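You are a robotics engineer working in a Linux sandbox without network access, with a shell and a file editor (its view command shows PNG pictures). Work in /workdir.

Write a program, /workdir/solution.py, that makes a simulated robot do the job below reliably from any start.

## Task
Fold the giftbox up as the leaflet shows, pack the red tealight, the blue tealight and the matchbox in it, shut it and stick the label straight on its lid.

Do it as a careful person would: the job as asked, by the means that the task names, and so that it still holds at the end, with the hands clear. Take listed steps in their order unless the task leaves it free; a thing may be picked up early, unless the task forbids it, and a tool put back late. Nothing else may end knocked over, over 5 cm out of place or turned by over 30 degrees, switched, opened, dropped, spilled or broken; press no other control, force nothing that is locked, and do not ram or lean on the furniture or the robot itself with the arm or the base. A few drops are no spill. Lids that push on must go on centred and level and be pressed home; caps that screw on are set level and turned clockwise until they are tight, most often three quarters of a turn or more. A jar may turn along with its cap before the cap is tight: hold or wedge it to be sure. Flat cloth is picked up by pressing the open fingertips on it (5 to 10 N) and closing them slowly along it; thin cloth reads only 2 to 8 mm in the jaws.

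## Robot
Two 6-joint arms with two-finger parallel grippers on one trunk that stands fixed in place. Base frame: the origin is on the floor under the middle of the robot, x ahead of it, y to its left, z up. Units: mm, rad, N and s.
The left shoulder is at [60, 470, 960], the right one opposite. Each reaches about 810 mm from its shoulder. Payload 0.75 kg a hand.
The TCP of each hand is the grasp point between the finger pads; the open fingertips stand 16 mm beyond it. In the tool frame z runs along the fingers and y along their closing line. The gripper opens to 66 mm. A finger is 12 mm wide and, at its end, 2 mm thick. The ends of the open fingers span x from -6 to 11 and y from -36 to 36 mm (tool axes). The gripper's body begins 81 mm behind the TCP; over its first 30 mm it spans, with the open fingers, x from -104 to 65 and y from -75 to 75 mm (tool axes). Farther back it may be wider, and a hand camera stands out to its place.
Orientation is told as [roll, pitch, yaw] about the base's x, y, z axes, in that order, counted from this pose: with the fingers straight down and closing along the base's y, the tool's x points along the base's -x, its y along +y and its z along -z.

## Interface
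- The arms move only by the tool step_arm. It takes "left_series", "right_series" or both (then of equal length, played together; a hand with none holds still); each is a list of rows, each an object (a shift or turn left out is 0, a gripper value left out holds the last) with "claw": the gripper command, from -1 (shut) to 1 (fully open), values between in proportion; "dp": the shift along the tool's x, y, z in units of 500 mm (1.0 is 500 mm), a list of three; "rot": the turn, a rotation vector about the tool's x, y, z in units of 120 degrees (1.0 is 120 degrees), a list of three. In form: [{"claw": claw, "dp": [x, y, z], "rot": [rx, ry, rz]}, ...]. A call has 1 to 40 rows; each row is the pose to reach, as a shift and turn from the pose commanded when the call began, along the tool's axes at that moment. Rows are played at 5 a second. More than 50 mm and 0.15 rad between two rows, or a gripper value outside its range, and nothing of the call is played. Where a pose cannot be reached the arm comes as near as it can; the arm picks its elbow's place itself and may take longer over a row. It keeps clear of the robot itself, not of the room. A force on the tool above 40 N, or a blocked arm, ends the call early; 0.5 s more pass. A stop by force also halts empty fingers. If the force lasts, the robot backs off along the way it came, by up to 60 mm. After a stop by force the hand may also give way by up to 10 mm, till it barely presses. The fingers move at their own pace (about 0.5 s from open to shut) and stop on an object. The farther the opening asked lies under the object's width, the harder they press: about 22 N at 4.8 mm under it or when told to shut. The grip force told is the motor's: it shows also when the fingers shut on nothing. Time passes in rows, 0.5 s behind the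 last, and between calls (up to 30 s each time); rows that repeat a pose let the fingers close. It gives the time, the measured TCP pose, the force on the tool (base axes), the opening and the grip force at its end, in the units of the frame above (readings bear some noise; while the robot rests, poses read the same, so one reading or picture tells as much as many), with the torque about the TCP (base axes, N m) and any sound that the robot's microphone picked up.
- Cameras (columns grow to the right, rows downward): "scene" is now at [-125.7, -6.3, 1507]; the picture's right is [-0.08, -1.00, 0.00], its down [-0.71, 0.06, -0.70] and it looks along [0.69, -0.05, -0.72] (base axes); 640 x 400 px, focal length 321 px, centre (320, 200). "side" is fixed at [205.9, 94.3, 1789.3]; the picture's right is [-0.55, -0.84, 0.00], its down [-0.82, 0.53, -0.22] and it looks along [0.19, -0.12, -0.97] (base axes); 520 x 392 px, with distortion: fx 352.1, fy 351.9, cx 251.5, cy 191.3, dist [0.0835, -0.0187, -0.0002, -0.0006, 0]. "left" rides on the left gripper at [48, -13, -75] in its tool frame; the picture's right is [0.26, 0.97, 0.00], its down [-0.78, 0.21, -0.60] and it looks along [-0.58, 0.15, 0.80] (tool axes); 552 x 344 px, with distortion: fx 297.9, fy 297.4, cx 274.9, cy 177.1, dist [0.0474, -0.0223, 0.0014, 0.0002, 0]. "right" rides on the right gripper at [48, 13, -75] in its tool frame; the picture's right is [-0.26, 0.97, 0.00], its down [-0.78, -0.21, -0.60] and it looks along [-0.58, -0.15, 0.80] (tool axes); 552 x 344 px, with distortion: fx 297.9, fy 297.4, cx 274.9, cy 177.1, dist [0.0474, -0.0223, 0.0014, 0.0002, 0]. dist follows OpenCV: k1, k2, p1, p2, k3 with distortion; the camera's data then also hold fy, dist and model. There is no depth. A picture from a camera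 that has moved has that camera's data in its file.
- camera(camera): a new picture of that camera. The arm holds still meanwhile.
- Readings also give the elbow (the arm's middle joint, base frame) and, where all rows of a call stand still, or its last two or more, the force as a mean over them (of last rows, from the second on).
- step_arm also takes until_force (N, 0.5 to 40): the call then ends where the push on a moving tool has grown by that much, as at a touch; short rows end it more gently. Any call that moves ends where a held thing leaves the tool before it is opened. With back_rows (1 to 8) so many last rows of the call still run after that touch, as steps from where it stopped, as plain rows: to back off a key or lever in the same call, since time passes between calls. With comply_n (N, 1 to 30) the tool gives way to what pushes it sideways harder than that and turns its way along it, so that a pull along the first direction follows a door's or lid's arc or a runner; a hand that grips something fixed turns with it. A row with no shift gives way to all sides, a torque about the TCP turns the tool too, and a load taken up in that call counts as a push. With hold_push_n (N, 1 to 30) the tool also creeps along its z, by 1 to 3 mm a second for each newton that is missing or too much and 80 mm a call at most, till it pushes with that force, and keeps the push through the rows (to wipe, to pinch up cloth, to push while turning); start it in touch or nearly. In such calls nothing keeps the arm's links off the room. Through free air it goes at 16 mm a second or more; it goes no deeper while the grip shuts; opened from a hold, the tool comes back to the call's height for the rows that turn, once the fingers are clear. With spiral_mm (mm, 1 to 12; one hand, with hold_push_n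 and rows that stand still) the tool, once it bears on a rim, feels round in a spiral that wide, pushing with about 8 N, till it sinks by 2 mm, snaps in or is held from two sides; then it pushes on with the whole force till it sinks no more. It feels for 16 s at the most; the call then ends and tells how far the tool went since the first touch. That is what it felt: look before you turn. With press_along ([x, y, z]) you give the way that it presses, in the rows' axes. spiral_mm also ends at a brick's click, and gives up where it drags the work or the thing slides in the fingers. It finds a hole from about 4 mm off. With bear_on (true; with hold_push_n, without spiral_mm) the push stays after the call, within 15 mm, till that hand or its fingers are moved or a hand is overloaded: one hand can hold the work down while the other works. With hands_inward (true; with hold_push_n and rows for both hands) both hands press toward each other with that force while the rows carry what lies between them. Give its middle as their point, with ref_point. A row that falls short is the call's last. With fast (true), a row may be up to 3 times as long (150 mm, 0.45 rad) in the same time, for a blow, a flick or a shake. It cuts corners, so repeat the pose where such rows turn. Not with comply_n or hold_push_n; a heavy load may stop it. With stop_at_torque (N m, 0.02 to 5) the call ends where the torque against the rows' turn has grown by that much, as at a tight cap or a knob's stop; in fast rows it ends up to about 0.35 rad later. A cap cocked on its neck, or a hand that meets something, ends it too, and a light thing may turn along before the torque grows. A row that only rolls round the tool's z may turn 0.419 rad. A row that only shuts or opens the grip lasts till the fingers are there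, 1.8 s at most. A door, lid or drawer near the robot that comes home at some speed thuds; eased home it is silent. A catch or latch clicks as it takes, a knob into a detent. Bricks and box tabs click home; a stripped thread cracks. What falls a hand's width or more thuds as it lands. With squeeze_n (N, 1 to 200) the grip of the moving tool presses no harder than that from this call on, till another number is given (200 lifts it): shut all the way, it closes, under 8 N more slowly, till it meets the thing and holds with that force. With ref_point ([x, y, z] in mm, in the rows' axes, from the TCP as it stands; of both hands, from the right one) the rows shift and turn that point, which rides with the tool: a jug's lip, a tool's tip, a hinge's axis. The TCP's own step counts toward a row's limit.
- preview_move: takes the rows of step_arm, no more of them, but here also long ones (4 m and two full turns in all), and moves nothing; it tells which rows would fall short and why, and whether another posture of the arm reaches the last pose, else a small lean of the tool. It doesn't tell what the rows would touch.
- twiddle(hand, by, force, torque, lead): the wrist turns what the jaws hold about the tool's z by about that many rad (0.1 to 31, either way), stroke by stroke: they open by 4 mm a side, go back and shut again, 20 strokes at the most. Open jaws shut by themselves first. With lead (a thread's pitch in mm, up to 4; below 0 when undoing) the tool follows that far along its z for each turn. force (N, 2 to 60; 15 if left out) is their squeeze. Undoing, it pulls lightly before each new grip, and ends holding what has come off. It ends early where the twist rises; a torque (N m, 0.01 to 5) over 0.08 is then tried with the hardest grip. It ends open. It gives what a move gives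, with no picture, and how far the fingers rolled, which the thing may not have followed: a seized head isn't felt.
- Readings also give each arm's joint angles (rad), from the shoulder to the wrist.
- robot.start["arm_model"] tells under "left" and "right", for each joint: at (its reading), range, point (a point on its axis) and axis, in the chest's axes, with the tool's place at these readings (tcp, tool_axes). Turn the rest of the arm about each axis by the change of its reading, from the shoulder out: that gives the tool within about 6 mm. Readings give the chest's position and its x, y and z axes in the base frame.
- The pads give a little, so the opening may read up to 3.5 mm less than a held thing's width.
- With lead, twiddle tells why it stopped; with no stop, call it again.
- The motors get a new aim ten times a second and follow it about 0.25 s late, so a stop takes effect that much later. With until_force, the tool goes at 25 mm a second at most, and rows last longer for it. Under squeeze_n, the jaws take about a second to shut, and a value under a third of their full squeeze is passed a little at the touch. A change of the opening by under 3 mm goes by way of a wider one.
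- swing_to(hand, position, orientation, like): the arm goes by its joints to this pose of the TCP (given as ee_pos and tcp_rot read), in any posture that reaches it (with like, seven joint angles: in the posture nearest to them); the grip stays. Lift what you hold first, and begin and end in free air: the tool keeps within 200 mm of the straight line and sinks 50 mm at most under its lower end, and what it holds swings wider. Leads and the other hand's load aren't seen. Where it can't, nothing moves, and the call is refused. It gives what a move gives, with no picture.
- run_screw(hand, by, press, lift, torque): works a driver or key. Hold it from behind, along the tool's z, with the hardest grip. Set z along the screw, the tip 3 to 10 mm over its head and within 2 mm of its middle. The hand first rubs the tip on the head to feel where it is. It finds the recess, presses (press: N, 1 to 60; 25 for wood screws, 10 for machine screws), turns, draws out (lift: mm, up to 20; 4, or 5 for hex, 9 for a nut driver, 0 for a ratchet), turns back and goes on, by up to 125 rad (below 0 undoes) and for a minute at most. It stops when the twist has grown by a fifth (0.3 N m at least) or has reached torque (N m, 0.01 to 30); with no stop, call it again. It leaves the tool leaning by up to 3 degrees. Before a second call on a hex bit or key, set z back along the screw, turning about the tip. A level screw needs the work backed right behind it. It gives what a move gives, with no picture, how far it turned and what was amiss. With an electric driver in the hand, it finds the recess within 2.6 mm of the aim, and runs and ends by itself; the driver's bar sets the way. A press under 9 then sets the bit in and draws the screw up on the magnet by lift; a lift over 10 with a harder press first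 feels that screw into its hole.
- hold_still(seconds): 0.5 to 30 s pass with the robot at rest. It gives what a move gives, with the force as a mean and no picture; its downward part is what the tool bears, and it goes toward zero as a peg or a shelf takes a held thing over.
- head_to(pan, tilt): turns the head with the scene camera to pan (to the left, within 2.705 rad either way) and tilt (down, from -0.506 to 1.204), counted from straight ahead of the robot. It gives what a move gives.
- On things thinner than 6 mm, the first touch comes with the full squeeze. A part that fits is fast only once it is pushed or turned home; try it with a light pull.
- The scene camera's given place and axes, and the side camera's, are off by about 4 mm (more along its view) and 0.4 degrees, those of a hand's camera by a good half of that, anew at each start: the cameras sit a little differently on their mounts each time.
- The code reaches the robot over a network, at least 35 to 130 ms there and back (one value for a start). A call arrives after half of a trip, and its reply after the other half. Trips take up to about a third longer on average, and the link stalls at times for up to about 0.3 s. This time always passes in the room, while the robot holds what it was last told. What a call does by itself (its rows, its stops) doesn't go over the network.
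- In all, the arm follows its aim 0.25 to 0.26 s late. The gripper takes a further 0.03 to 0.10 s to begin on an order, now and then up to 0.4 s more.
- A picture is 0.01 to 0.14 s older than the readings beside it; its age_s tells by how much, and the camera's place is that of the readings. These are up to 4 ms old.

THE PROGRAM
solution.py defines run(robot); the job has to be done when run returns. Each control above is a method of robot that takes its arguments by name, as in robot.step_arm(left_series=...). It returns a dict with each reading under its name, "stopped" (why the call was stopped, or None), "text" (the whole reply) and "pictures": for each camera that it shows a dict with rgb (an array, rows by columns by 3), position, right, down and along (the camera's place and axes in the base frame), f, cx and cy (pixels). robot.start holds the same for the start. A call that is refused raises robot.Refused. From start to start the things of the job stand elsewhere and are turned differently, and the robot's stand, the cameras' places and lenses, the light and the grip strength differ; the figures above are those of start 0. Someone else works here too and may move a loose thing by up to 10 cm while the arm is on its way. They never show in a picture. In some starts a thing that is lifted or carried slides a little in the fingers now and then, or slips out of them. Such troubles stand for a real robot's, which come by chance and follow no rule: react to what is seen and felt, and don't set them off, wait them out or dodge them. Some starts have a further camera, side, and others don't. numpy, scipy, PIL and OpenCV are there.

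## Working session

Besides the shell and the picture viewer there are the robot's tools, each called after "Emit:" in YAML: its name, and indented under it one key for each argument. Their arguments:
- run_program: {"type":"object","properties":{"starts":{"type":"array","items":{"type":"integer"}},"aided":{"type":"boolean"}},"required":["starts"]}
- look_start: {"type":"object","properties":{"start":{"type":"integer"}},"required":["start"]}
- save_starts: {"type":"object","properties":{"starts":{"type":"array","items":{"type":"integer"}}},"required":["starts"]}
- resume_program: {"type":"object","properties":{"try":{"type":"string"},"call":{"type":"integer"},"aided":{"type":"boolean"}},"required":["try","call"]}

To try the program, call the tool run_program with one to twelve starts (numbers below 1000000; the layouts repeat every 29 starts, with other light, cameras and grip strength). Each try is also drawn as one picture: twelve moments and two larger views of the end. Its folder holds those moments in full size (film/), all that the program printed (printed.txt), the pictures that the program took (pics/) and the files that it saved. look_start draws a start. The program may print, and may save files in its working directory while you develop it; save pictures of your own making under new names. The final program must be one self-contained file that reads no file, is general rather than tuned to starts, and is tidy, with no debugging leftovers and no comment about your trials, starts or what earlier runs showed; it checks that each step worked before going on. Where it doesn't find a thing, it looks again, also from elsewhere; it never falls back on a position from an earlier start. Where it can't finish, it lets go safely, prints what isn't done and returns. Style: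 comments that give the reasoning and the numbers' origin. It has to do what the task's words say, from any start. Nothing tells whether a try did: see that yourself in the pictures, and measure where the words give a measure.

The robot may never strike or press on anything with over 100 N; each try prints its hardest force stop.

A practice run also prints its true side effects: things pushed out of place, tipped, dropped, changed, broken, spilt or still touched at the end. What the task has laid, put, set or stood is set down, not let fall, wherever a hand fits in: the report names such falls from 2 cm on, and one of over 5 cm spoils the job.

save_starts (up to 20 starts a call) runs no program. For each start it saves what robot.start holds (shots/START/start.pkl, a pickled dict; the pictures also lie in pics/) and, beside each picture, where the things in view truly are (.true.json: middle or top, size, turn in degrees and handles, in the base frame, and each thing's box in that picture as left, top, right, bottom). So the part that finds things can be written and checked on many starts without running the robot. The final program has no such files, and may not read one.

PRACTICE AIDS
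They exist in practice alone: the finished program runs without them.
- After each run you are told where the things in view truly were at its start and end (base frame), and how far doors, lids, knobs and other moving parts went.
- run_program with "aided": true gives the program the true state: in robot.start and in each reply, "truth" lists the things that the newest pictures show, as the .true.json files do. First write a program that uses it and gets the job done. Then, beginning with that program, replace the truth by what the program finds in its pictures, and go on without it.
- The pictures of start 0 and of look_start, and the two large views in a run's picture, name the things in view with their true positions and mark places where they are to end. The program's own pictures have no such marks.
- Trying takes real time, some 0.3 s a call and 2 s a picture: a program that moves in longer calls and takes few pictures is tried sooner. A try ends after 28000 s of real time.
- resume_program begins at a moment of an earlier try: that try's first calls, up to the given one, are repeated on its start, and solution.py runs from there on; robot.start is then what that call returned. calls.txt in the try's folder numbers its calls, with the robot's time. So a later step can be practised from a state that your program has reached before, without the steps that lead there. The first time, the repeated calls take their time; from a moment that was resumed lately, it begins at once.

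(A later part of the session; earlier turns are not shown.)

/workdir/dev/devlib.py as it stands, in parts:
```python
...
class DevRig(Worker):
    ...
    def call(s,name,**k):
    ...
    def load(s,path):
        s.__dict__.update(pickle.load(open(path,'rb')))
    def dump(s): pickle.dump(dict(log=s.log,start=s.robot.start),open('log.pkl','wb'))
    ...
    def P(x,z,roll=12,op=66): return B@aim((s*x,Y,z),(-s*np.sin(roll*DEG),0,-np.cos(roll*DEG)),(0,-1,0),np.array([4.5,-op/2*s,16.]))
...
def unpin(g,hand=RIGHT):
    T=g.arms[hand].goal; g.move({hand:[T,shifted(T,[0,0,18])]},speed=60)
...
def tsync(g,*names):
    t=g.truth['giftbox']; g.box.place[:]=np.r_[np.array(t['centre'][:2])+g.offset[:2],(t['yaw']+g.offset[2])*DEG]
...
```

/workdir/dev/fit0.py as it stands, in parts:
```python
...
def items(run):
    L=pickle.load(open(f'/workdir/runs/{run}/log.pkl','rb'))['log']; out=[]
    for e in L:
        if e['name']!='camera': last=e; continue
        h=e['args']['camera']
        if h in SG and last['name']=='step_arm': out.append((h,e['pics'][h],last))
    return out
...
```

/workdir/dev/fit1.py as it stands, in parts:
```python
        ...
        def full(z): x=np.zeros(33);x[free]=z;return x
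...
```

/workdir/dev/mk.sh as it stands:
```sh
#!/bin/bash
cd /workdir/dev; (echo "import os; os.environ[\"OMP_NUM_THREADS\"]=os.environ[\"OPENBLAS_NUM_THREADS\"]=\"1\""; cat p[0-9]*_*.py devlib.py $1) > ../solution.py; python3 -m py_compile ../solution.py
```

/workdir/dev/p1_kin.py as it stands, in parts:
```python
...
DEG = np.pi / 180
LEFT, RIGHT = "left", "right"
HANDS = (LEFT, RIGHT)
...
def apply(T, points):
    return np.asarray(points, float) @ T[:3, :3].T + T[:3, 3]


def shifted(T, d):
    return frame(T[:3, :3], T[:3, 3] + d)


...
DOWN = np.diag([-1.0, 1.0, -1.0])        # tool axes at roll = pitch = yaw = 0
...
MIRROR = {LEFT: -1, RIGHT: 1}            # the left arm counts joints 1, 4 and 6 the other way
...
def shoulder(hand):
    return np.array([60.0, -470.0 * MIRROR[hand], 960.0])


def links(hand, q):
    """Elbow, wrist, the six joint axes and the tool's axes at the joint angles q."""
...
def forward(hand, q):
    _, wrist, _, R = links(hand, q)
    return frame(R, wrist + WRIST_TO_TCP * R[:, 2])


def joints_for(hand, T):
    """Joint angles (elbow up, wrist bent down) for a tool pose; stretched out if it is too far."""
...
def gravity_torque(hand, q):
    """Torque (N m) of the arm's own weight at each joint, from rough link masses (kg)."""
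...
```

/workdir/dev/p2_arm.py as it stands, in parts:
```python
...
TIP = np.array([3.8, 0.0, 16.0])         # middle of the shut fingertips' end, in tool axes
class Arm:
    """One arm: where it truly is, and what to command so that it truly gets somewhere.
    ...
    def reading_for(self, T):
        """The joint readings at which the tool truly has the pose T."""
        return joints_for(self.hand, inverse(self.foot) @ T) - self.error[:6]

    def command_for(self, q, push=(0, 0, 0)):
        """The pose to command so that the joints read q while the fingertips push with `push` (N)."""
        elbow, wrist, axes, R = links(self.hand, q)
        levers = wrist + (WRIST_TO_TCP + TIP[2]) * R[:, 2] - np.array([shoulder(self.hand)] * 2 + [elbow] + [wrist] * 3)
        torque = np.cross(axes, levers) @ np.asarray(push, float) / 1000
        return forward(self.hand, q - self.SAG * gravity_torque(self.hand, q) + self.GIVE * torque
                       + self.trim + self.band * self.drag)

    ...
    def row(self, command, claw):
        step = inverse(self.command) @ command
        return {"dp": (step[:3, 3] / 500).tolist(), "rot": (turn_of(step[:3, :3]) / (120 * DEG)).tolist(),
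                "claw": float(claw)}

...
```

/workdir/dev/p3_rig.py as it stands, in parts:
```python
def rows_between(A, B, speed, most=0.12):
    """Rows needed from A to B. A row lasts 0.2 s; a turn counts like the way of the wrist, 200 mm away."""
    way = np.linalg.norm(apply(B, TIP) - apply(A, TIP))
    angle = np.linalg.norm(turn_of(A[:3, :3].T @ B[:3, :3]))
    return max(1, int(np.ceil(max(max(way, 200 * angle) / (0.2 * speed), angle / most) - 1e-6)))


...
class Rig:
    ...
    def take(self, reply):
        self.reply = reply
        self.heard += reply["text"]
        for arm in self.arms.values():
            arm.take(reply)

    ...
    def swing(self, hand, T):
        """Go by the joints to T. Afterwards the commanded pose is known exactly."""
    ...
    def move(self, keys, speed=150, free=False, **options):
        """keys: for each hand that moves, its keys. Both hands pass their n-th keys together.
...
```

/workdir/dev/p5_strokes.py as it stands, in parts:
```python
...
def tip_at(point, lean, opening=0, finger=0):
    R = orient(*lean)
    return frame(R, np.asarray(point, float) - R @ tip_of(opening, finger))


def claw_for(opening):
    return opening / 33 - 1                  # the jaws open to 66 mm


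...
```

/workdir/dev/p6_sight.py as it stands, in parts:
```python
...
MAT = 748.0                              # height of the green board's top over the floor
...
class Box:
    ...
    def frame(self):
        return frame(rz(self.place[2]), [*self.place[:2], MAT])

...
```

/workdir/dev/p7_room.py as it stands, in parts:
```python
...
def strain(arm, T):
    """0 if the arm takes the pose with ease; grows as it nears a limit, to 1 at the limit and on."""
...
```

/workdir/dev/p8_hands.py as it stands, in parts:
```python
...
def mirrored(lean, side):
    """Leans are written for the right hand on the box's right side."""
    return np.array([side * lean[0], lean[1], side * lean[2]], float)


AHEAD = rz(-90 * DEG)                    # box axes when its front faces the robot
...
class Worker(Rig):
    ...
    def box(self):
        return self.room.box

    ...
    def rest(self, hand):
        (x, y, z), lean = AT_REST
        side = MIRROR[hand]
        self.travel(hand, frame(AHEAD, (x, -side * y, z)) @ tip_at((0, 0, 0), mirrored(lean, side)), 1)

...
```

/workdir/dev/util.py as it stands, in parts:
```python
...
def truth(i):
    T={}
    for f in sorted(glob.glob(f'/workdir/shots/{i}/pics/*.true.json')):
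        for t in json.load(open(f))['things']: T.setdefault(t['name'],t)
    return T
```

```bash
cd /workdir/dev; cat idk.py idn.py; python3 - <<'EOF'
from lib import *
for n in(256,269,279):
    d=pickle.load(open('/workdir/runs/046_start13/state_%d.pkl'%n,'rb')); a=d['arms'][LEFT]
    print(n,a.trim/DEG*10,a.band/a.BAND*10,a.drag,(joints_for(LEFT,a.command)-a.q)/DEG*10,(a.reading_for(a.goal)-a.q)/DEG*10,a.adrift)
EOF
```

```text
exec(open('p1_kin.py').read()); import pickle
np.set_printoptions(linewidth=200,suppress=True,precision=3)
D={h:[] for h in HANDS}
for run in('012','013','015','016'):
    L=pickle.load(open(f'/workdir/runs/{run}_start4/log.pkl','rb'))['log']; cmd={}
    for e in L:
        a=e['args']; r=e['r']
        if e['name']=='swing_to': cmd[a['hand']]=frame(Rotation.from_euler('xyz',a['orientation']).as_matrix()@DOWN,a['position'])
        for h in HANDS:
            if h+'_series' in a:
                w=a[h+'_series'][-1]; cmd[h]=cmd[h]@frame(turn(np.array(w['rot'])*120*DEG),np.array(w['dp'])*500)
            if h in cmd and e['name']=='step_arm' and h+'_series' in a:
                T=frame(Rotation.from_euler('xyz',r[h+'_tcp_rot']).as_matrix()@DOWN,r[h+'_ee_pos']); q=joints_for(h,T); qc=joints_for(h,cmd[h])
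                el,wr,ax,R=links(h,q); piv=np.array([shoulder(h),shoulder(h),el,wr,wr,wr])
                F=np.array(r[h+'_contact_force']); M=np.array(r[h+'_torque'])
                tau=np.cross(ax,T[:3,3]-piv)@F/1000+ax@M
                if abs(q[2]-0.04)>.05 and abs(qc-q).max()<.1: D[h].append((qc-q,tau,gravity_torque(h,q)))
for h in HANDS:
    e,t,g=[np.array(v) for v in zip(*D[h])]; print(h,len(e))
    for j in range(6):
        A=np.c_[-t[:,j],-g[:,j],np.ones(len(e))]; x=np.linalg.lstsq(A,e[:,j]/DEG,rcond=None)[0]
        print(j+1,'deg/Nm %.3f grav %.3f c %.2f'%tuple(x),'res %.3f'%np.std(A@x-e[:,j]/DEG),'tau range %.2f %.2f'%(t[:,j].min(),t[:,j].max()))
im=np.full((600,1500,3),255,np.uint8)
for k,h in enumerate(HANDS):
    e,t,g=[np.array(v) for v in zip(*D[h])]
    for j in range(6):
        x0,y0=125+250*j,150+300*k; sx=100/max(abs(t[:,j]).max(),.1); 
        cv2.line(im,(x0-110,y0),(x0+110,y0),(200,200,200)); cv2.line(im,(x0,y0-140),(x0,y0+140),(200,200,200)); cv2.putText(im,'J%d +-%.1fNm'%(j+1,100/sx),(x0-110,y0-130),0,.45,(0,0,0))
        for d in(-2,-1,1,2): cv2.line(im,(x0-4,y0+50*d),(x0+4,y0+50*d),(0,0,0))
        for a,b in zip(e[:,j],t[:,j]): cv2.circle(im,(int(x0-b*sx),int(y0-a/DEG*50)),2,(200,0,0),-1)
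cv2.imwrite('/workdir/pics/a.png',im)
from cal4 import *
for run in('007_start4','007_start5','007_start6'):
  LL=pickle.load(open(f'/workdir/runs/{run}/log.pkl','rb')); L=LL['log']; st=LL['start']
  for h in SG:
    p0,Rr=np.array(st[h+'_ee_pos']),Rrpy(st[h+'_tcp_rot'])
    qr=np.array([ik(h,np.array(e['r'][h+'_ee_pos']),Rrpy(e['r'][h+'_tcp_rot'])) for e in L]); G=np.array([grav(h,q) for q in qr])
    def QC(y):
        Q=expR(y[3:]/300); return np.array([ik(h,p0+y[:3]+Q@(e['cmd'][h][0]-p0),Q@e['cmd'][h][1]) for e in L])
    def sim(z,full=False):
        qc=QC(z[:6]); x=z[6:].reshape(3,6)
        c=qc+np.radians(x[0]*G); f=np.radians(abs(x[1]+x[2]*abs(G)))
        o=np.degrees(np.clip(qr[:-1],(c-f)[1:],(c+f)[1:])-qr[1:])
        if full: return o,qc,c
        return np.r_[o.ravel(),x[0]*.1,x[2]*.3]
    o=least_squares(sim,np.r_[np.zeros(6),0,.1,.1,0,0,0,.3,.6,.4,.2,.2,.3,np.zeros(6)],diff_step=None,jac=lambda z:np.array([(sim(z+e)-sim(z-e))/.002 for e in np.eye(24)*.001]).T)
    r,qc,c=sim(o.x,True)
    print(run,h,o.x[:6],'\n',np.round(o.x[6:].reshape(3,6),3).tolist(),r.std(0))
    if run=='007_start4' and h=='left':
        for k in range(1,40): print(np.degrees(qc[k]-qc[k-1])[:3],np.degrees(qr[k]-qr[k-1])[:3],np.degrees(c[k]-qr[k])[:3],G[k,1:3])
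256 [ 1.8 -0.8  1.3 -1.9 -1.1  1.6] [ 5.1  8.5  7.2  9.9 13.4  9.4] [-1. -1.  1.  1.  1.  1.] [  6.6   8.1  -1.  -15.5   2.1  17.3] [  8.7  22.6  -0.9 -19.2   1.9  14.7] False
269 [-0.2 10.   2.  -9.7 -5.   9.2] [ 5.   9.3  7.1  7.1 15.   7.7] [-1. -1. -1. -1.  1. -1.] [-1.3  8.1 -9.5 -8.8  7.1  6.1] [ 0.3 13.1 -3.4  2.4 10.3 -0.4] False
279 [  1.7  18.    3.9 -14.1  -0.3  14.5] [ 7.8 11.3  6.7  5.  10.4  5.2] [ 1.  1. -1. -1.  1.  1.] [ 4.6 16.5 -2.3 -5.2  3.   7. ] [ 0.6 -0.5  1.1  9.5  2.  -9.3] False
```

```bash
cd /workdir/dev; cat > e37.py <<'EOF'
def run(robot):
    g=DevRig(robot); rng=np.random.default_rng(int(robot.start['left_ee_pos'][0]*10)); D=[]
    def rec(kind,rows,r):
        D.append(dict(kind=kind,rows=rows,r={a:b for a,b in r.items() if a not in('pictures','truth')}))
    def pose(h):
        s=MIRROR[h]
        while True:
            lean=(rng.uniform(-10,40),rng.uniform(-25,25),rng.uniform(-40,190))
            T=frame(AHEAD,(rng.uniform(320,480),-s*rng.uniform(130,290),MAT+rng.uniform(125,190)))@tip_at((0,0,0),mirrored(lean,s))
            if strain(g.arms[h],T)<.1: return T
    for h in HANDS: g.rest(h)
    cmd={}
    for h in HANDS:
        T=pose(h); q=joints_for(h,T)
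        r=g.call('swing_to',hand=h,position=T[:3,3].tolist(),like=np.insert(q,2,0).tolist(),orientation=Rotation.from_matrix(T[:3,:3]@DOWN).as_euler('xyz').tolist()); cmd[h]=T
        rec('swing',{h:[q]},r)
    for k in range(150):
        goal={}
        for h in HANDS:
            q=joints_for(h,cmd[h])
            if k%10==0: goal[h]=joints_for(h,pose(h))
            else:
                while True:
                    goal[h]=q+rng.normal(size=6)*DEG*[.8,1.5,3][k%3]; T=forward(h,goal[h]); p=apply(T,TIP)
                    if strain(g.arms[h],T)<.3 and p[2]>MAT+105 and abs(p[1])>110: break
        A={h:joints_for(h,cmd[h]) for h in HANDS}; v=[25,60,150][k//3%3] if k%10 else 150
        n=min(40,max(max(rows_between(cmd[h],forward(h,goal[h]),v),int(np.abs(goal[h]-A[h]).sum()/.13)+1 if k%10==0 else 1) for h in HANDS))
        Q={h:np.linspace(A[h],goal[h],n+1)[1:] for h in HANDS}; S={}
        for h in HANDS:
            g.arms[h].command=cmd[h]; S[h+'_series']=[g.arms[h].row(forward(h,q),1) for q in Q[h]]
        try: r=g.call('step_arm',**S)
        except robot.Refused as e: print('ref',k); continue
        for h in HANDS: cmd[h]=forward(h,goal[h])
        rec('step',Q,r)
        if k%15==7: rec('hold',{},g.call('hold_still',seconds=1))
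    print([l for d in D for l in d['r']['text'].split('\n') if 'joints allow' in l][:2]); print(D[-1]['r']['text'])
    pickle.dump(D,open('servo.pkl','wb'))
EOF
./mk.sh e37.py
```

```text
(no output)
```

Emit:
run_program:
  starts: [13,4,22]

```text
start 13: the program ran to its end; ended at 290 s after 168 calls; force stops 0; side effects: none; picture: runs/047_start13/film.png
truly, at the start (base frame, mm): giftbox middle [386.0, -19.0, 749.0], turned -90.0 degrees; red tealight middle [321.0, 325.0, 759.0], turned -3.0 degrees; giftbox inside top [390.0, -19.0, 750.0], turned -90.0 degrees; blue tealight middle [585.0, 296.0, 759.0], turned 100.0 degrees; matchbox middle [468.0, 309.0, 756.0], turned -104.0 degrees; label middle [441.0, -324.0, 823.0], turned -90.0 degrees; giftbox front wall middle [317.0, -19.0, 749.0], turned to 0.0 degrees (shut 90.0, open 0.0); giftbox right front ear middle [319.0, -152.0, 749.0], turned to -0.0 degrees (shut 90.0, open 0.0); giftbox right outer wall middle [387.0, -159.0, 749.0], turned to 0.0 degrees (shut 90.0, open 0.0); giftbox left inner wall middle [386.0, 171.0, 749.0], turned to -0.0 degrees (shut 90.0, open 0.0); giftbox right wall top middle [387.0, -185.0, 749.0], turned to -0.0 degrees (shut 90.0, open 0.0); giftbox left wall top middle [386.0, 146.0, 749.0], turned to -0.0 degrees (shut 90.0, open 0.0); giftbox right inner wall middle [387.0, -210.0, 749.0], turned to -0.0 degrees (shut 90.0, open 0.0); giftbox left outer wall middle [386.0, 120.0, 749.0], turned to 0.0 degrees (shut 90.0, open 0.0); giftbox back wall middle [456.0, -19.0, 749.0], turned to -0.0 degrees (shut 90.0, open 0.0); giftbox right back ear middle [454.0, -152.0, 749.0], turned to 0.0 degrees (shut 90.0, open 0.0)
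truly, at the end (base frame, mm): giftbox middle [386.0, -19.0, 749.0], turned -90.0 degrees; red tealight middle [321.0, 325.0, 759.0], turned -3.0 degrees; giftbox inside top [390.0, -19.0, 750.0], turned -90.0 degrees; blue tealight middle [585.0, 296.0, 759.0], turned 100.0 degrees; matchbox middle [468.0, 309.0, 756.0], turned -104.0 degrees; label middle [441.0, -324.0, 823.0], turned -90.0 degrees; giftbox left inner wall middle [386.0, 171.0, 749.0], turned to -0.0 degrees (shut 90.0, open 0.0); giftbox right back ear middle [454.0, -152.0, 749.0], turned to 0.0 degrees (shut 90.0, open 0.0); giftbox right outer wall middle [387.0, -159.0, 749.0], turned to 0.0 degrees (shut 90.0, open 0.0); giftbox right wall top middle [387.0, -185.0, 749.0], turned to -0.0 degrees (shut 90.0, open 0.0); giftbox left wall top middle [386.0, 146.0, 749.0], turned to -0.0 degrees (shut 90.0, open 0.0); giftbox right inner wall middle [387.0, -210.0, 749.0], turned to -0.0 degrees (shut 90.0, open 0.0); giftbox right lid wing middle [526.0, -143.0, 749.0], turned to 0.0 degrees (shut 90.0, open 0.0); giftbox left outer wall middle [386.0, 120.0, 749.0], turned to 0.0 degrees (shut 90.0, open 0.0); giftbox right front ear middle [319.0, -152.0, 749.0], turned to -0.0 degrees (shut 90.0, open 0.0); giftbox left back ear middle [454.0, 114.0, 749.0], turned to 0.0 degrees (shut 90.0, open 0.0)
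truly, parts that move: giftbox front wall turns from 90 (shut) to 0 (open) degrees: 0 at the start, 0 to 0 on the way, 0 at the end; giftbox right front ear turns from 90 (shut) to 0 (open) degrees: -0 at the start, -0 to -0 on the way, -0 at the end; giftbox right outer wall turns from 90 (shut) to 0 (open) degrees: 0 at the start, 0 to 0 on the way, 0 at the end; giftbox left inner wall turns from 90 (shut) to 0 (open) degrees: -0 at the start, -0 to -0 on the way, -0 at the end; giftbox right wall top turns from 90 (shut) to 0 (open) degrees: -0 at the start, -0 to -0 on the way, -0 at the end; giftbox left wall top turns from 90 (shut) to 0 (open) degrees: -0 at the start, -0 to -0 on the way, -0 at the end; giftbox right inner wall turns from 90 (shut) to 0 (open) degrees: -0 at the start, -0 to -0 on the way, -0 at the end; giftbox left outer wall turns from 90 (shut) to 0 (open) degrees: 0 at the start, 0 to 0 on the way, 0 at the end
["left joints allow a turn about the tool's z of: [2.269, -3.84]", "right joints allow a turn about the tool's z of: [3.142, -2.793]"]
time_s: 290.1
left_ee_pos: [421.9, 254.3, 865.4]
left_tcp_rot: [-0.55, 0.684, 0.43]
left_contact_force: [5.5, -0.9, -2.9]
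left_torque: [0.06, 0.04, -0.03]
left_opening: 65.8
left_grasp_force: 0.1
left_joint angles: [0.182, 0.503, 0.0, 1.784, 0.894, 1.239, 0.33]
left_elbow: [251.9, 431.1, 1196.1]
right_ee_pos: [425.5, -149.7, 891.9]
right_tcp_rot: [0.253, -0.184, 2.309]
right_contact_force: [-0.6, -0.5, -3.5]
right_torque: [0.01, -0.06, 0.07]
right_opening: 66.2
right_grasp_force: 0.1
right_joint angles: [0.656, 0.73, 0.0, 1.051, 0.155, 1.632, -1.689]
right_elbow: [252.9, -319.7, 1144.3]
left joints allow a turn about the tool's z of: [3.316, -2.618]
right joints allow a turn about the tool's z of: [4.712, -1.222]
chest position: [-0.1, 0.1, 960.1]
chest axes: [[1.0, 0.0, 0.0], [0.0, 1.0, 0.0], [0.0, 0.0, 1.0]]
head pan, tilt: [-0.047, 0.75]

start 4: the program ran to its end; ended at 303 s after 168 calls; force stops 0; side effects: none; picture: runs/047_start4/film.png
truly, at the start (base frame, mm): giftbox middle [339.0, -50.0, 749.0], turned -90.0 degrees; red tealight middle [524.0, 319.0, 759.0], turned 113.0 degrees; giftbox inside top [343.0, -50.0, 750.0], turned -90.0 degrees; blue tealight middle [434.0, 207.0, 759.0], turned -144.0 degrees; matchbox middle [553.0, 144.0, 756.0], turned -83.0 degrees; label middle [393.0, -355.0, 823.0], turned -90.0 degrees; giftbox right outer wall middle [339.0, -189.0, 749.0], turned to 0.0 degrees (shut 90.0, open 0.0); giftbox right front ear middle [271.0, -183.0, 749.0], turned to -0.0 degrees (shut 90.0, open 0.0); giftbox right wall top middle [339.0, -215.0, 749.0], turned to -0.0 degrees (shut 90.0, open 0.0); giftbox right back ear middle [407.0, -183.0, 749.0], turned to 0.0 degrees (shut 90.0, open 0.0); giftbox right inner wall middle [339.0, -240.0, 749.0], turned to -0.0 degrees (shut 90.0, open 0.0); giftbox front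 wall middle [270.0, -50.0, 749.0], turned to 0.0 degrees (shut 90.0, open 0.0); giftbox left inner wall middle [339.0, 140.0, 749.0], turned to -0.0 degrees (shut 90.0, open 0.0); giftbox left wall top middle [339.0, 115.0, 749.0], turned to -0.0 degrees (shut 90.0, open 0.0); giftbox left outer wall middle [339.0, 89.0, 749.0], turned to 0.0 degrees (shut 90.0, open 0.0); giftbox left front ear middle [271.0, 83.0, 749.0], turned to -0.0 degrees (shut 90.0, open 0.0)
truly, at the end (base frame, mm): giftbox middle [339.0, -50.0, 749.0], turned -90.0 degrees; red tealight middle [524.0, 319.0, 759.0], turned 113.0 degrees; giftbox inside top [343.0, -50.0, 750.0], turned -90.0 degrees; blue tealight middle [434.0, 207.0, 759.0], turned -144.0 degrees; matchbox middle [553.0, 144.0, 756.0], turned -83.0 degrees; label middle [393.0, -355.0, 823.0], turned -90.0 degrees; giftbox left inner wall middle [339.0, 140.0, 749.0], turned to -0.0 degrees (shut 90.0, open 0.0); giftbox left wall top middle [339.0, 115.0, 749.0], turned to -0.0 degrees (shut 90.0, open 0.0); giftbox left outer wall middle [339.0, 89.0, 749.0], turned to 0.0 degrees (shut 90.0, open 0.0); giftbox left back ear middle [407.0, 83.0, 749.0], turned to 0.0 degrees (shut 90.0, open 0.0); giftbox left front ear middle [271.0, 83.0, 749.0], turned to -0.0 degrees (shut 90.0, open 0.0); giftbox right back ear middle [407.0, -183.0, 749.0], turned to 0.0 degrees (shut 90.0, open 0.0); giftbox left lid wing middle [478.0, 74.0, 749.0], turned to 0.0 degrees (shut 90.0, open 0.0); giftbox right wall top middle [339.0, -215.0, 749.0], turned to -0.0 degrees (shut 90.0, open 0.0); giftbox right outer wall middle [339.0, -189.0, 749.0], turned to 0.0 degrees (shut 90.0, open 0.0); giftbox right inner wall middle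 [339.0, -240.0, 749.0], turned to -0.0 degrees (shut 90.0, open 0.0)
truly, parts that move: giftbox right outer wall turns from 90 (shut) to 0 (open) degrees: 0 at the start, 0 to 0 on the way, 0 at the end; giftbox right front ear turns from 90 (shut) to 0 (open) degrees: -0 at the start, -0 to -0 on the way, -0 at the end; giftbox right wall top turns from 90 (shut) to 0 (open) degrees: -0 at the start, -0 to -0 on the way, -0 at the end; giftbox right back ear turns from 90 (shut) to 0 (open) degrees: 0 at the start, 0 to 0 on the way, 0 at the end; giftbox right inner wall turns from 90 (shut) to 0 (open) degrees: -0 at the start, -0 to -0 on the way, -0 at the end; giftbox front wall turns from 90 (shut) to 0 (open) degrees: 0 at the start, 0 to 0 on the way, 0 at the end; giftbox left inner wall turns from 90 (shut) to 0 (open) degrees: -0 at the start, -0 to -0 on the way, -0 at the end; giftbox left wall top turns from 90 (shut) to 0 (open) degrees: -0 at the start, -0 to -0 on the way, -0 at the end
["left joints allow a turn about the tool's z of: [0.698, -5.236]", "right joints allow a turn about the tool's z of: [2.793, -3.142]"]
time_s: 302.6
left_ee_pos: [372.3, 187.1, 905.3]
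left_tcp_rot: [-0.162, 0.085, -2.285]
left_contact_force: [-4.5, 2.8, -0.3]
left_torque: [-0.07, 0.0, 0.02]
left_opening: 65.8
left_grasp_force: 0.0
left_joint angles: [0.771, 0.412, 0.0, 1.532, -0.077, 1.367, -1.485]
left_elbow: [184.7, 346.7, 1209.2]
right_ee_pos: [393.6, -209.5, 964.9]
right_tcp_rot: [-0.23, 0.219, 0.063]
right_contact_force: [-0.1, 0.5, -2.3]
right_torque: [-0.01, 0.0, -0.07]
right_opening: 66.3
right_grasp_force: 0.0
right_joint angles: [0.691, 0.464, 0.0, 1.262, -0.061, 1.726, 0.602]
right_elbow: [203.5, -350.6, 1200.7]
left joints allow a turn about the tool's z of: [1.571, -4.538]
right joints allow a turn about the tool's z of: [2.443, -3.665]
chest position: [-0.2, -0.0, 959.9]
chest axes: [[1.0, 0.0, 0.0], [0.0, 1.0, 0.0], [0.0, 0.0, 1.0]]
head pan, tilt: [0.086, 0.89]

start 22: the program ran to its end; ended at 285 s after 168 calls; force stops 0; side effects: none; picture: runs/047_start22/film.png
truly, at the start (base frame, mm): giftbox middle [385.0, -64.0, 749.0], turned -90.0 degrees; red tealight middle [457.0, 284.0, 759.0], turned -111.0 degrees; giftbox inside top [389.0, -64.0, 750.0], turned -90.0 degrees; blue tealight middle [590.0, 286.0, 759.0], turned 112.0 degrees; matchbox middle [330.0, 255.0, 756.0], turned -147.0 degrees; label middle [438.0, -369.0, 823.0], turned -90.0 degrees; giftbox left inner wall middle [385.0, 127.0, 749.0], turned to -0.0 degrees (shut 90.0, open 0.0); giftbox left wall top middle [385.0, 102.0, 749.0], turned to -0.0 degrees (shut 90.0, open 0.0); giftbox front wall middle [315.0, -63.0, 749.0], turned to 0.0 degrees (shut 90.0, open 0.0); giftbox left outer wall middle [385.0, 76.0, 749.0], turned to 0.0 degrees (shut 90.0, open 0.0); giftbox left front ear middle [317.0, 69.0, 749.0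], turned to -0.0 degrees (shut 90.0, open 0.0); giftbox left back ear middle [453.0, 69.0, 749.0], turned to 0.0 degrees (shut 90.0, open 0.0); giftbox right front ear middle [317.0, -196.0, 749.0], turned to -0.0 degrees (shut 90.0, open 0.0); giftbox right outer wall middle [385.0, -203.0, 749.0], turned to 0.0 degrees (shut 90.0, open 0.0); giftbox right wall top middle [384.0, -229.0, 749.0], turned to -0.0 degrees (shut 90.0, open 0.0); giftbox back wall middle [454.0, -64.0, 749.0], turned to -0.0 degrees (shut 90.0, open 0.0)
truly, at the end (base frame, mm): giftbox middle [385.0, -64.0, 749.0], turned -90.0 degrees; red tealight middle [457.0, 284.0, 759.0], turned -111.0 degrees; giftbox inside top [389.0, -64.0, 750.0], turned -90.0 degrees; blue tealight middle [590.0, 286.0, 759.0], turned 112.0 degrees; matchbox middle [330.0, 255.0, 756.0], turned -147.0 degrees; label middle [438.0, -369.0, 823.0], turned -90.0 degrees; giftbox right front ear middle [317.0, -196.0, 749.0], turned to -0.0 degrees (shut 90.0, open 0.0); giftbox right outer wall middle [385.0, -203.0, 749.0], turned to 0.0 degrees (shut 90.0, open 0.0); giftbox right wall top middle [384.0, -229.0, 749.0], turned to -0.0 degrees (shut 90.0, open 0.0); giftbox right inner wall middle [384.0, -254.0, 749.0], turned to -0.0 degrees (shut 90.0, open 0.0); giftbox right back ear middle [452.0, -196.0, 749.0], turned to 0.0 degrees (shut 90.0, open 0.0); giftbox front wall middle [315.0, -63.0, 749.0], turned to 0.0 degrees (shut 90.0, open 0.0); giftbox left inner wall middle [385.0, 127.0, 749.0], turned to -0.0 degrees (shut 90.0, open 0.0); giftbox left wall top middle [385.0, 102.0, 749.0], turned to -0.0 degrees (shut 90.0, open 0.0); giftbox back wall middle [454.0, -64.0, 749.0], turned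 to -0.0 degrees (shut 90.0, open 0.0); green project board middle [450.0, -64.0, 744.0], turned -90.0 degrees
truly, parts that move: giftbox left inner wall turns from 90 (shut) to 0 (open) degrees: -0 at the start, -0 to -0 on the way, -0 at the end; giftbox left wall top turns from 90 (shut) to 0 (open) degrees: -0 at the start, -0 to -0 on the way, -0 at the end; giftbox front wall turns from 90 (shut) to 0 (open) degrees: 0 at the start, 0 to 0 on the way, 0 at the end; giftbox left outer wall turns from 90 (shut) to 0 (open) degrees: 0 at the start, 0 to 0 on the way, 0 at the end; giftbox left front ear turns from 90 (shut) to 0 (open) degrees: -0 at the start, -0 to -0 on the way, -0 at the end; giftbox left back ear turns from 90 (shut) to 0 (open) degrees: 0 at the start, 0 to 0 on the way, 0 at the end; giftbox right front ear turns from 90 (shut) to 0 (open) degrees: -0 at the start, -0 to -0 on the way, -0 at the end; giftbox right outer wall turns from 90 (shut) to 0 (open) degrees: 0 at the start, 0 to 0 on the way, 0 at the end
["left joints allow a turn about the tool's z of: [1.571, -4.363]", "right joints allow a turn about the tool's z of: [5.061, -0.873]"]
time_s: 285.4
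left_ee_pos: [392.2, 239.6, 899.5]
left_tcp_rot: [-0.15, 0.23, -0.323]
left_contact_force: [4.0, -2.2, -1.6]
left_torque: [0.01, -0.08, 0.04]
left_opening: 66.0
left_grasp_force: 0.0
left_joint angles: [0.513, 0.386, 0.0, 1.611, 0.195, 1.347, 0.143]
left_elbow: [206.0, 388.1, 1214.0]
right_ee_pos: [327.5, -191.5, 874.2]
right_tcp_rot: [-0.283, -0.529, 2.408]
right_contact_force: [0.3, -0.4, 1.6]
right_torque: [0.01, -0.05, -0.02]
right_opening: 65.9
right_grasp_force: 0.0
right_joint angles: [0.518, 0.22, 0.0, 2.079, 0.789, 0.88, -2.342]
right_elbow: [166.1, -408.6, 1237.2]
left joints allow a turn about the tool's z of: [3.142, -2.793]
right joints allow a turn about the tool's z of: [5.411, -0.698]
chest position: [0.0, 0.1, 959.8]
chest axes: [[1.0, 0.0, 0.0], [0.0, 1.0, 0.0], [0.0, 0.0, 1.0]]
head pan, tilt: [-0.052, 0.969]
```

```bash
cd /workdir/dev; cat > sv.py <<'EOF'
from lib import *
np.set_printoptions(precision=3)
def get(st,h):
    D=pickle.load(open(f'/workdir/runs/047_start{st}/servo.pkl','rb')); out=[]; cmd=None
    for d in D:
        r=d['r']; T=frame(Rotation.from_euler('xyz',r[h+'_tcp_rot']).as_matrix()@DOWN,r[h+'_ee_pos']); q=joints_for(h,T)
        if h in d['rows']: cmd=d['rows'][h][-1]
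        if cmd is None: continue
        el,wr,ax,R=links(h,q); piv=np.array([shoulder(h),shoulder(h),el,wr,wr,wr])
        tau=np.cross(ax,T[:3,3]-piv)@np.array(r[h+'_contact_force'])/1000+ax@np.array(r[h+'_torque'])
        out.append((q,cmd,tau,gravity_torque(h,q),len(d['rows'].get(h,[]))))
    return [np.array(v) for v in zip(*out)]
if __name__=='__main__':
  im=np.full((1200,1500,3),255,np.uint8); k=0
  for st in(13,4,22):
    for h in HANDS:
        q,c,t,g,n=get(st,h); e=(c-q)/DEG; dq=np.r_[[0*q[0]],np.diff(q,axis=0)]/DEG; o=''
        for j in range(6):
            A=np.c_[-t[:,j],-g[:,j],np.ones(len(e))]; x=np.linalg.lstsq(A,e[:,j],rcond=None)[0]
            o+=' | %.2f %.2f %.2f r%.3f'%(*x,np.std(A@x-e[:,j]))
            x0,y0=125+250*j,100+200*k; cv2.line(im,(x0-110,y0),(x0+110,y0),(200,200,200)); cv2.line(im,(x0,y0-90),(x0,y0+90),(200,200,200))
            for d in(-1,-.5,.5,1): cv2.line(im,(x0-4,int(y0+70*d)),(x0+4,int(y0+70*d)),(0,0,0))
            for a,b,m in zip(e[:,j]+Arm.SAG[j]/DEG*g[:,j],dq[:,j],n): cv2.circle(im,(int(x0+np.arcsinh(b*5)*22),int(y0-a*70)),2,(0,0,200) if m==1 else (200,0,0),-1)
        print(st,h[0],o); k+=1
  cv2.imwrite('/workdir/pics/a.png',im)
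EOF
python3 sv.py
```

```text
13 l  | 0.26 0.00 0.06 r0.267 | 0.61 0.01 -0.83 r0.515 | 0.37 0.22 0.24 r0.303 | 0.03 1.01 -0.05 r0.209 | -0.02 0.90 0.02 r0.240 | 3.77 3.29 0.10 r0.287
13 r  | 0.58 0.00 0.02 r0.282 | 0.50 0.01 -0.73 r0.499 | 0.33 0.10 -0.24 r0.257 | 0.38 0.86 -0.04 r0.216 | 0.01 0.64 0.05 r0.248 | 4.18 -0.95 0.08 r0.276
4 l  | 0.39 0.00 0.07 r0.307 | 0.60 0.11 -0.23 r0.497 | 0.32 0.45 0.97 r0.211 | 0.34 0.84 0.01 r0.230 | -0.01 0.56 -0.01 r0.203 | 4.50 2.54 0.10 r0.253
4 r  | 0.22 0.00 0.00 r0.222 | 0.55 0.07 -0.33 r0.418 | 0.32 0.25 0.26 r0.205 | 0.45 0.72 -0.01 r0.226 | 0.06 0.55 -0.01 r0.210 | 3.39 0.57 0.04 r0.275
22 l  | 0.13 0.00 0.01 r0.251 | 0.59 0.04 -0.65 r0.497 | 0.29 0.44 1.01 r0.254 | 0.11 0.71 -0.01 r0.262 | 0.03 0.70 0.00 r0.246 | 3.85 3.47 0.02 r0.293
22 r  | 0.54 0.00 -0.12 r0.249 | 0.57 0.05 -0.57 r0.429 | 0.28 0.65 1.55 r0.281 | 0.40 1.04 -0.11 r0.291 | 0.00 0.13 0.07 r0.234 | 4.03 1.27 -0.06 r0.332
```

View /workdir/pics/a.png

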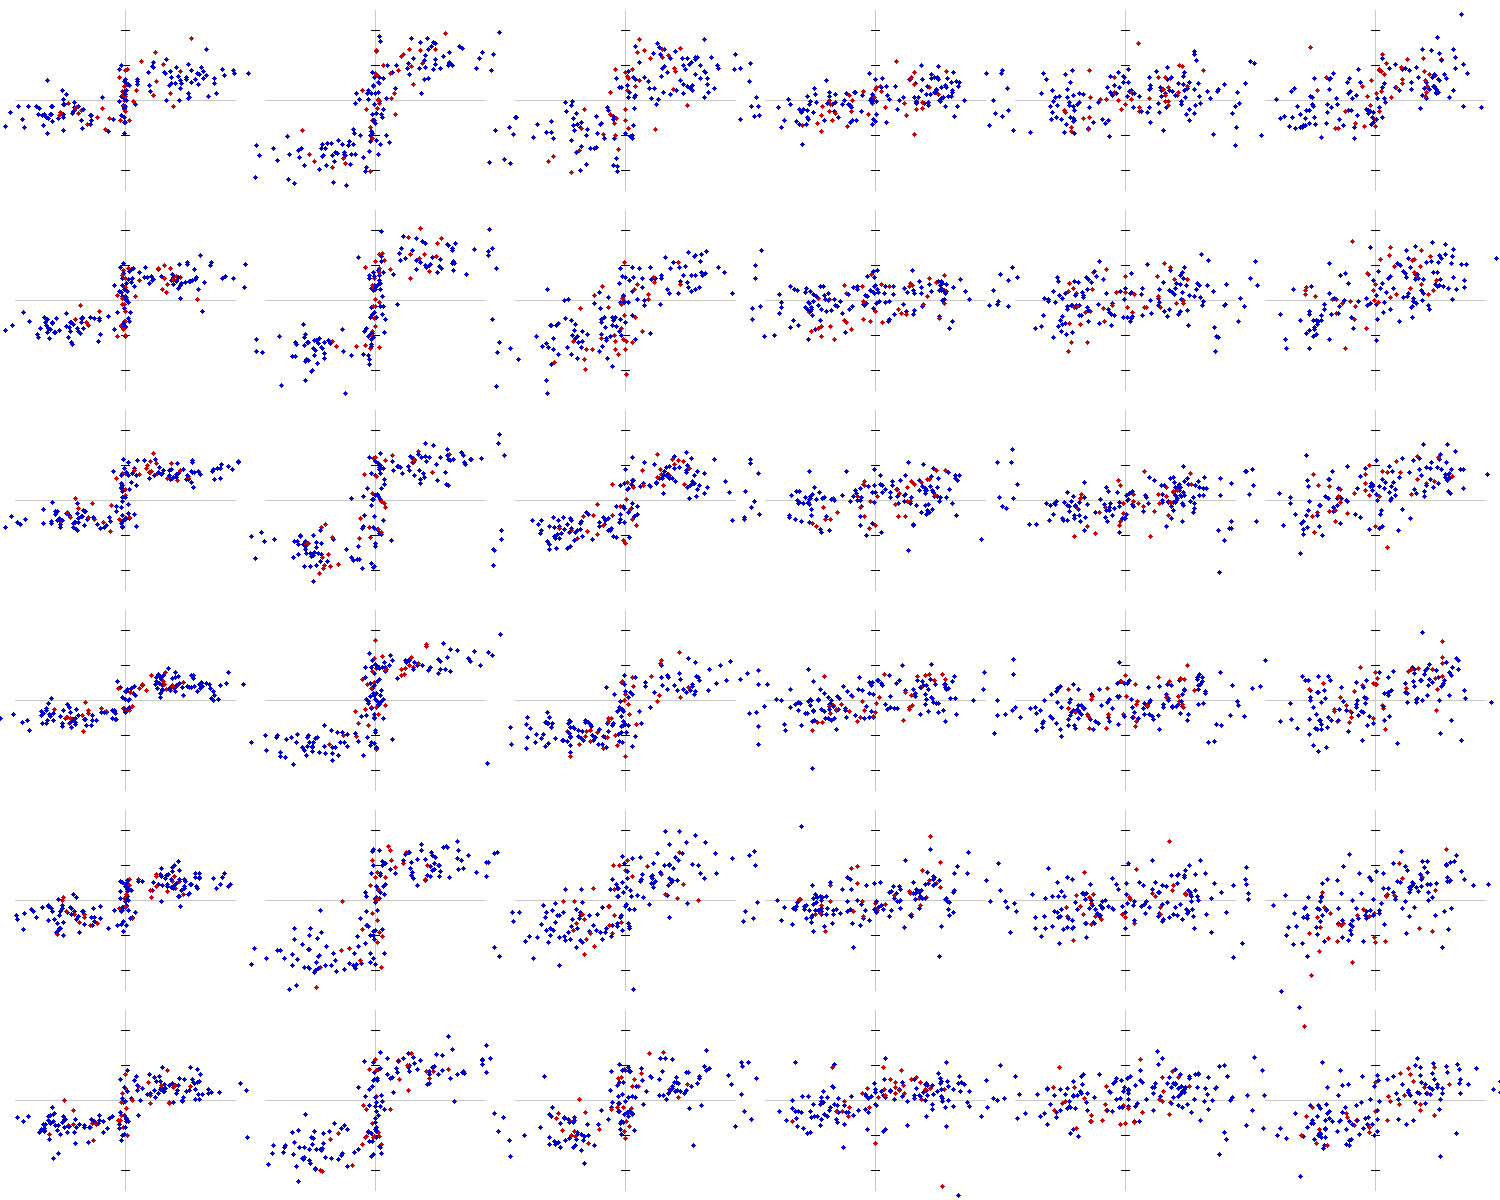

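```bash
cd /workdir/dev; cat > t.py <<'EOF'
from sv import *
im=np.full((1080,1500,3),255,np.uint8); k=0
for st in(13,4):
    D=pickle.load(open(f'/workdir/runs/047_start{st}/servo.pkl','rb'))
    for h in HANDS:
        q,c,t,g,n=get(st,h); qj=np.array([np.delete(d['r'][h+'_joint angles'],2) for d in D])[-len(q):]
        print(st,h,'pose-vs-joints mean',((q-qj)/DEG).mean(0),'sd',((q-qj)/DEG).std(0))
        print('   hold drift',np.abs(np.diff(q,axis=0)[n[1:]==0]/DEG).mean(0))
        e=(c-q+Arm.SAG*g)/DEG; dq=np.r_[[0*q[0]],np.diff(q,axis=0)]/DEG
        for j in range(6):
            ok=np.abs(dq[:,j])>.2; r=e[:,j]-np.sign(dq[:,j])*Arm.BAND[j]/DEG
            y0=90+180*j
            if k<2:
                x0=750*k; cv2.line(im,(x0,y0),(x0+740,y0),(200,200,200))
                for i in np.flatnonzero(ok): cv2.circle(im,(x0+int(i*4.4),int(y0-r[i]*120)),2,(0,0,200) if dq[i,j]>0 else (200,0,0),-1)
        k+=1
cv2.imwrite('/workdir/pics/a.png',im)
EOF
python3 t.py
```

```text
13 left pose-vs-joints mean [ 0.002 -0.093  0.116  0.024 -0.053  0.025] sd [0.039 0.04  0.054 0.059 0.062 0.062]
   hold drift [0.02  0.041 0.084 0.064 0.085 0.081]
13 right pose-vs-joints mean [-0.002 -0.082  0.105  0.023 -0.04   0.026] sd [0.042 0.047 0.061 0.069 0.074 0.079]
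   hold drift [0.029 0.04  0.064 0.08  0.121 0.108]
4 left pose-vs-joints mean [ 0.    -0.084  0.107  0.021 -0.041  0.025] sd [0.042 0.049 0.057 0.087 0.069 0.083]
   hold drift [0.025 0.054 0.048 0.055 0.063 0.068]
4 right pose-vs-joints mean [-0.002 -0.089  0.116  0.017 -0.045  0.043] sd [0.039 0.045 0.051 0.079 0.062 0.084]
   hold drift [0.06  0.04  0.067 0.084 0.08  0.121]
```

View /workdir/pics/a.png

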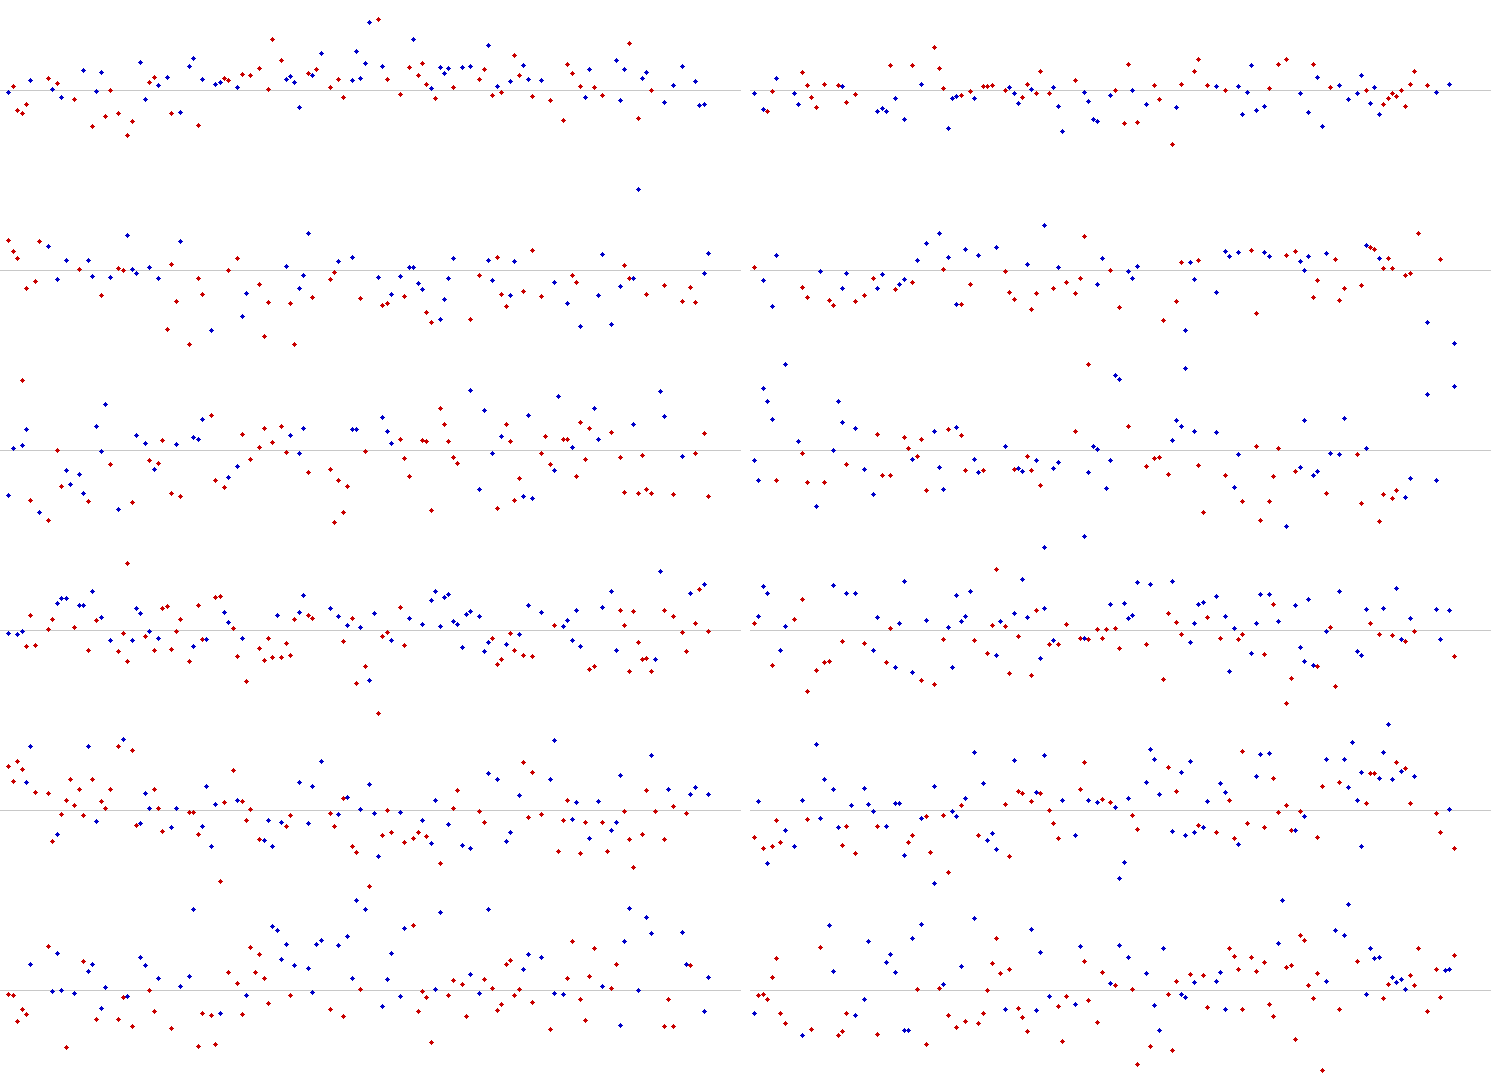

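```bash
cd /workdir/dev; cat > t.py <<'EOF'
from sv import *
from scipy.optimize import least_squares
np.set_printoptions(precision=2)
S=[(h,)+tuple(get(st,h)) for st in(13,4,22) for h in HANDS]
R=[[None]*6 for _ in S]
for j in range(6):
    def sim(x,k):
        h,q,c,t,g,n=S[k]; z=0; out=[]; dq=np.r_[0,np.diff(q[:,j])]/DEG; dc=np.r_[0,np.diff(c[:,j])]/DEG; Z=[]
        for d in dq: z+=(np.sign(d)-z)*(1-np.exp(-abs(d)/abs(x[0]))); Z.append(z)
        Z=np.array(Z); v=dc/np.maximum(n,1)
        return np.c_[Z,-g[:,j],np.ones(len(Z)),np.clip(v,-2,2),Z*np.abs(g[:,j])],(c-q)[:,j]/DEG,np.abs(dq)>.15
    def res(x,full=False,cols=(0,1,2,3)):
        o=[];P=[]
        for k in range(6):
            A,y,ok=sim(x,k); A=A[:,cols]; p=np.linalg.lstsq(A[ok],y[ok],rcond=None)[0]; o.append((y-A@p)[ok]); P.append(p); R[k][j]=(y-A@p)*ok
        return (np.array(P),np.concatenate(o)) if full else np.concatenate(o)
    x=least_squares(res,[.2]).x; P2,r2=res(x,True,(0,1,2,3,4)); P,r=res(x,True)
    print(j+1,'len',x,'rms %.3f %.3f'%(r.std(),r2.std()),'band',P[:,0],'sag',P[:,1].mean().round(2),'c',P[:,2].mean().round(2),'lag',P[:,3].mean().round(3),'load',P2[:,4].mean().round(3))
for k,(h,q,c,t,g,n) in enumerate(S):
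    r=np.array(R[k]).T; E=np.array([apply(forward(h,a+b*DEG),TIP)-apply(forward(h,a),TIP) for a,b in zip(q,r)])
    ok=(r!=0).all(1); print(h,'tip rms',E[ok].std(0),'lag1',[np.corrcoef(r[1:,j],r[:-1,j])[0,1].round(2).item() for j in range(6)])
r=np.vstack([np.array(x).T for x in R]); print(np.corrcoef(r[(r!=0).all(1)].T))
EOF
python3 t.py
```

```text
1 len [0.] rms 0.127 0.127 band [0.26 0.36 0.36 0.25 0.25 0.26] sag -0.0 c 0.0 lag -0.026 load 0.0
2 len [0.06] rms 0.200 0.183 band [0.54 0.59 0.55 0.49 0.62 0.54] sag 0.17 c 0.05 lag 0.111 load 0.081
3 len [0.08] rms 0.213 0.211 band [0.35 0.28 0.33 0.3  0.33 0.33] sag 0.17 c 0.05 lag 0.115 load -0.076
4 len [16.09] rms 0.210 0.210 band [ 0.02 -0.04 -0.08  0.02 -0.03 -0.13] sag 0.85 c -0.03 lag 0.169 load -0.107
5 len [0.] rms 0.198 0.198 band [ 0.02 -0.03  0.03  0.01  0.01  0.08] sag 0.41 c 0.01 lag 0.15 load -0.065
6 len [0.06] rms 0.274 0.271 band [0.14 0.16 0.08 0.13 0.12 0.12] sag 1.98 c 0.05 lag 0.147 load -2.007
left tip rms [1.02 0.9  1.26] lag1 [0.2, 0.03, 0.15, 0.08, 0.28, 0.02]
right tip rms [0.97 0.83 1.3 ] lag1 [0.0, 0.1, 0.17, 0.04, 0.2, 0.12]
left tip rms [0.6  0.6  1.28] lag1 [-0.02, 0.21, 0.1, 0.07, 0.14, -0.01]
right tip rms [0.55 0.44 1.29] lag1 [0.03, 0.07, 0.1, -0.15, 0.13, -0.14]
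left tip rms [1.03 0.98 1.2 ] lag1 [0.14, 0.26, 0.23, 0.05, 0.11, 0.15]
right tip rms [0.93 0.83 1.11] lag1 [0.15, 0.21, 0.15, -0.21, 0.17, -0.18]
[[ 1.   -0.02  0.03 -0.34 -0.2   0.44]
 [-0.02  1.   -0.55 -0.01  0.32  0.06]
 [ 0.03 -0.55  1.    0.21 -0.6  -0.15]
 [-0.34 -0.01  0.21  1.   -0.13 -0.71]
 [-0.2   0.32 -0.6  -0.13  1.    0.08]
 [ 0.44  0.06 -0.15 -0.71  0.08  1.  ]]
```

```bash
cd /workdir/dev; cat > e38.py <<'EOF'
def run(robot):
    g=DevRig(robot); g.load('/workdir/runs/044_start13/state_237.pkl'); g.n=245
    def off(tag):
        a=g.arms[LEFT]; print(tag,g.n,(joints_for(LEFT,a.command)-a.q+a.SAG*gravity_torque(LEFT,a.q))/DEG,a.q/DEG,a.force,[l for l in g.reply['text'].split('\n') if l.startswith(('taken','stop'))])
    off('load')
    for a in g.arms.values(): a.take(robot.start)
    off('start')
    a=g.arms[RIGHT]; a.drag[:]=0; a.claw=claw_for(20); a.goal=a.pose; a.command=a.command_for(a.q); a.adrift=True
    g.truth['giftbox']['centre']=[396,39,749]; tsync(g); B=g.box.frame
    F=lambda x,y,z:B[:3,:3]@np.array([x,y,z],float)
    g.move({RIGHT:[shifted(a.goal,F(0,-25,70))]}); off('R')
    for n,v in(('outer',90),('top',85),('inner',95)): g.box[n,1]=v
    unpin(g,LEFT); off('unpin'); g.rest(LEFT); off('rest'); g.swing(RIGHT,a.goal); off('swing'); g.call('hold_still',seconds=2); off('hold')
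    g.move({RIGHT:[shifted(a.goal,F(0,0,10))]}); off('R')
    g.move({LEFT:[shifted(g.arms[LEFT].goal,F(0,0,10))]}); off('L')
EOF
./mk.sh e38.py
```

```text
(no output)
```

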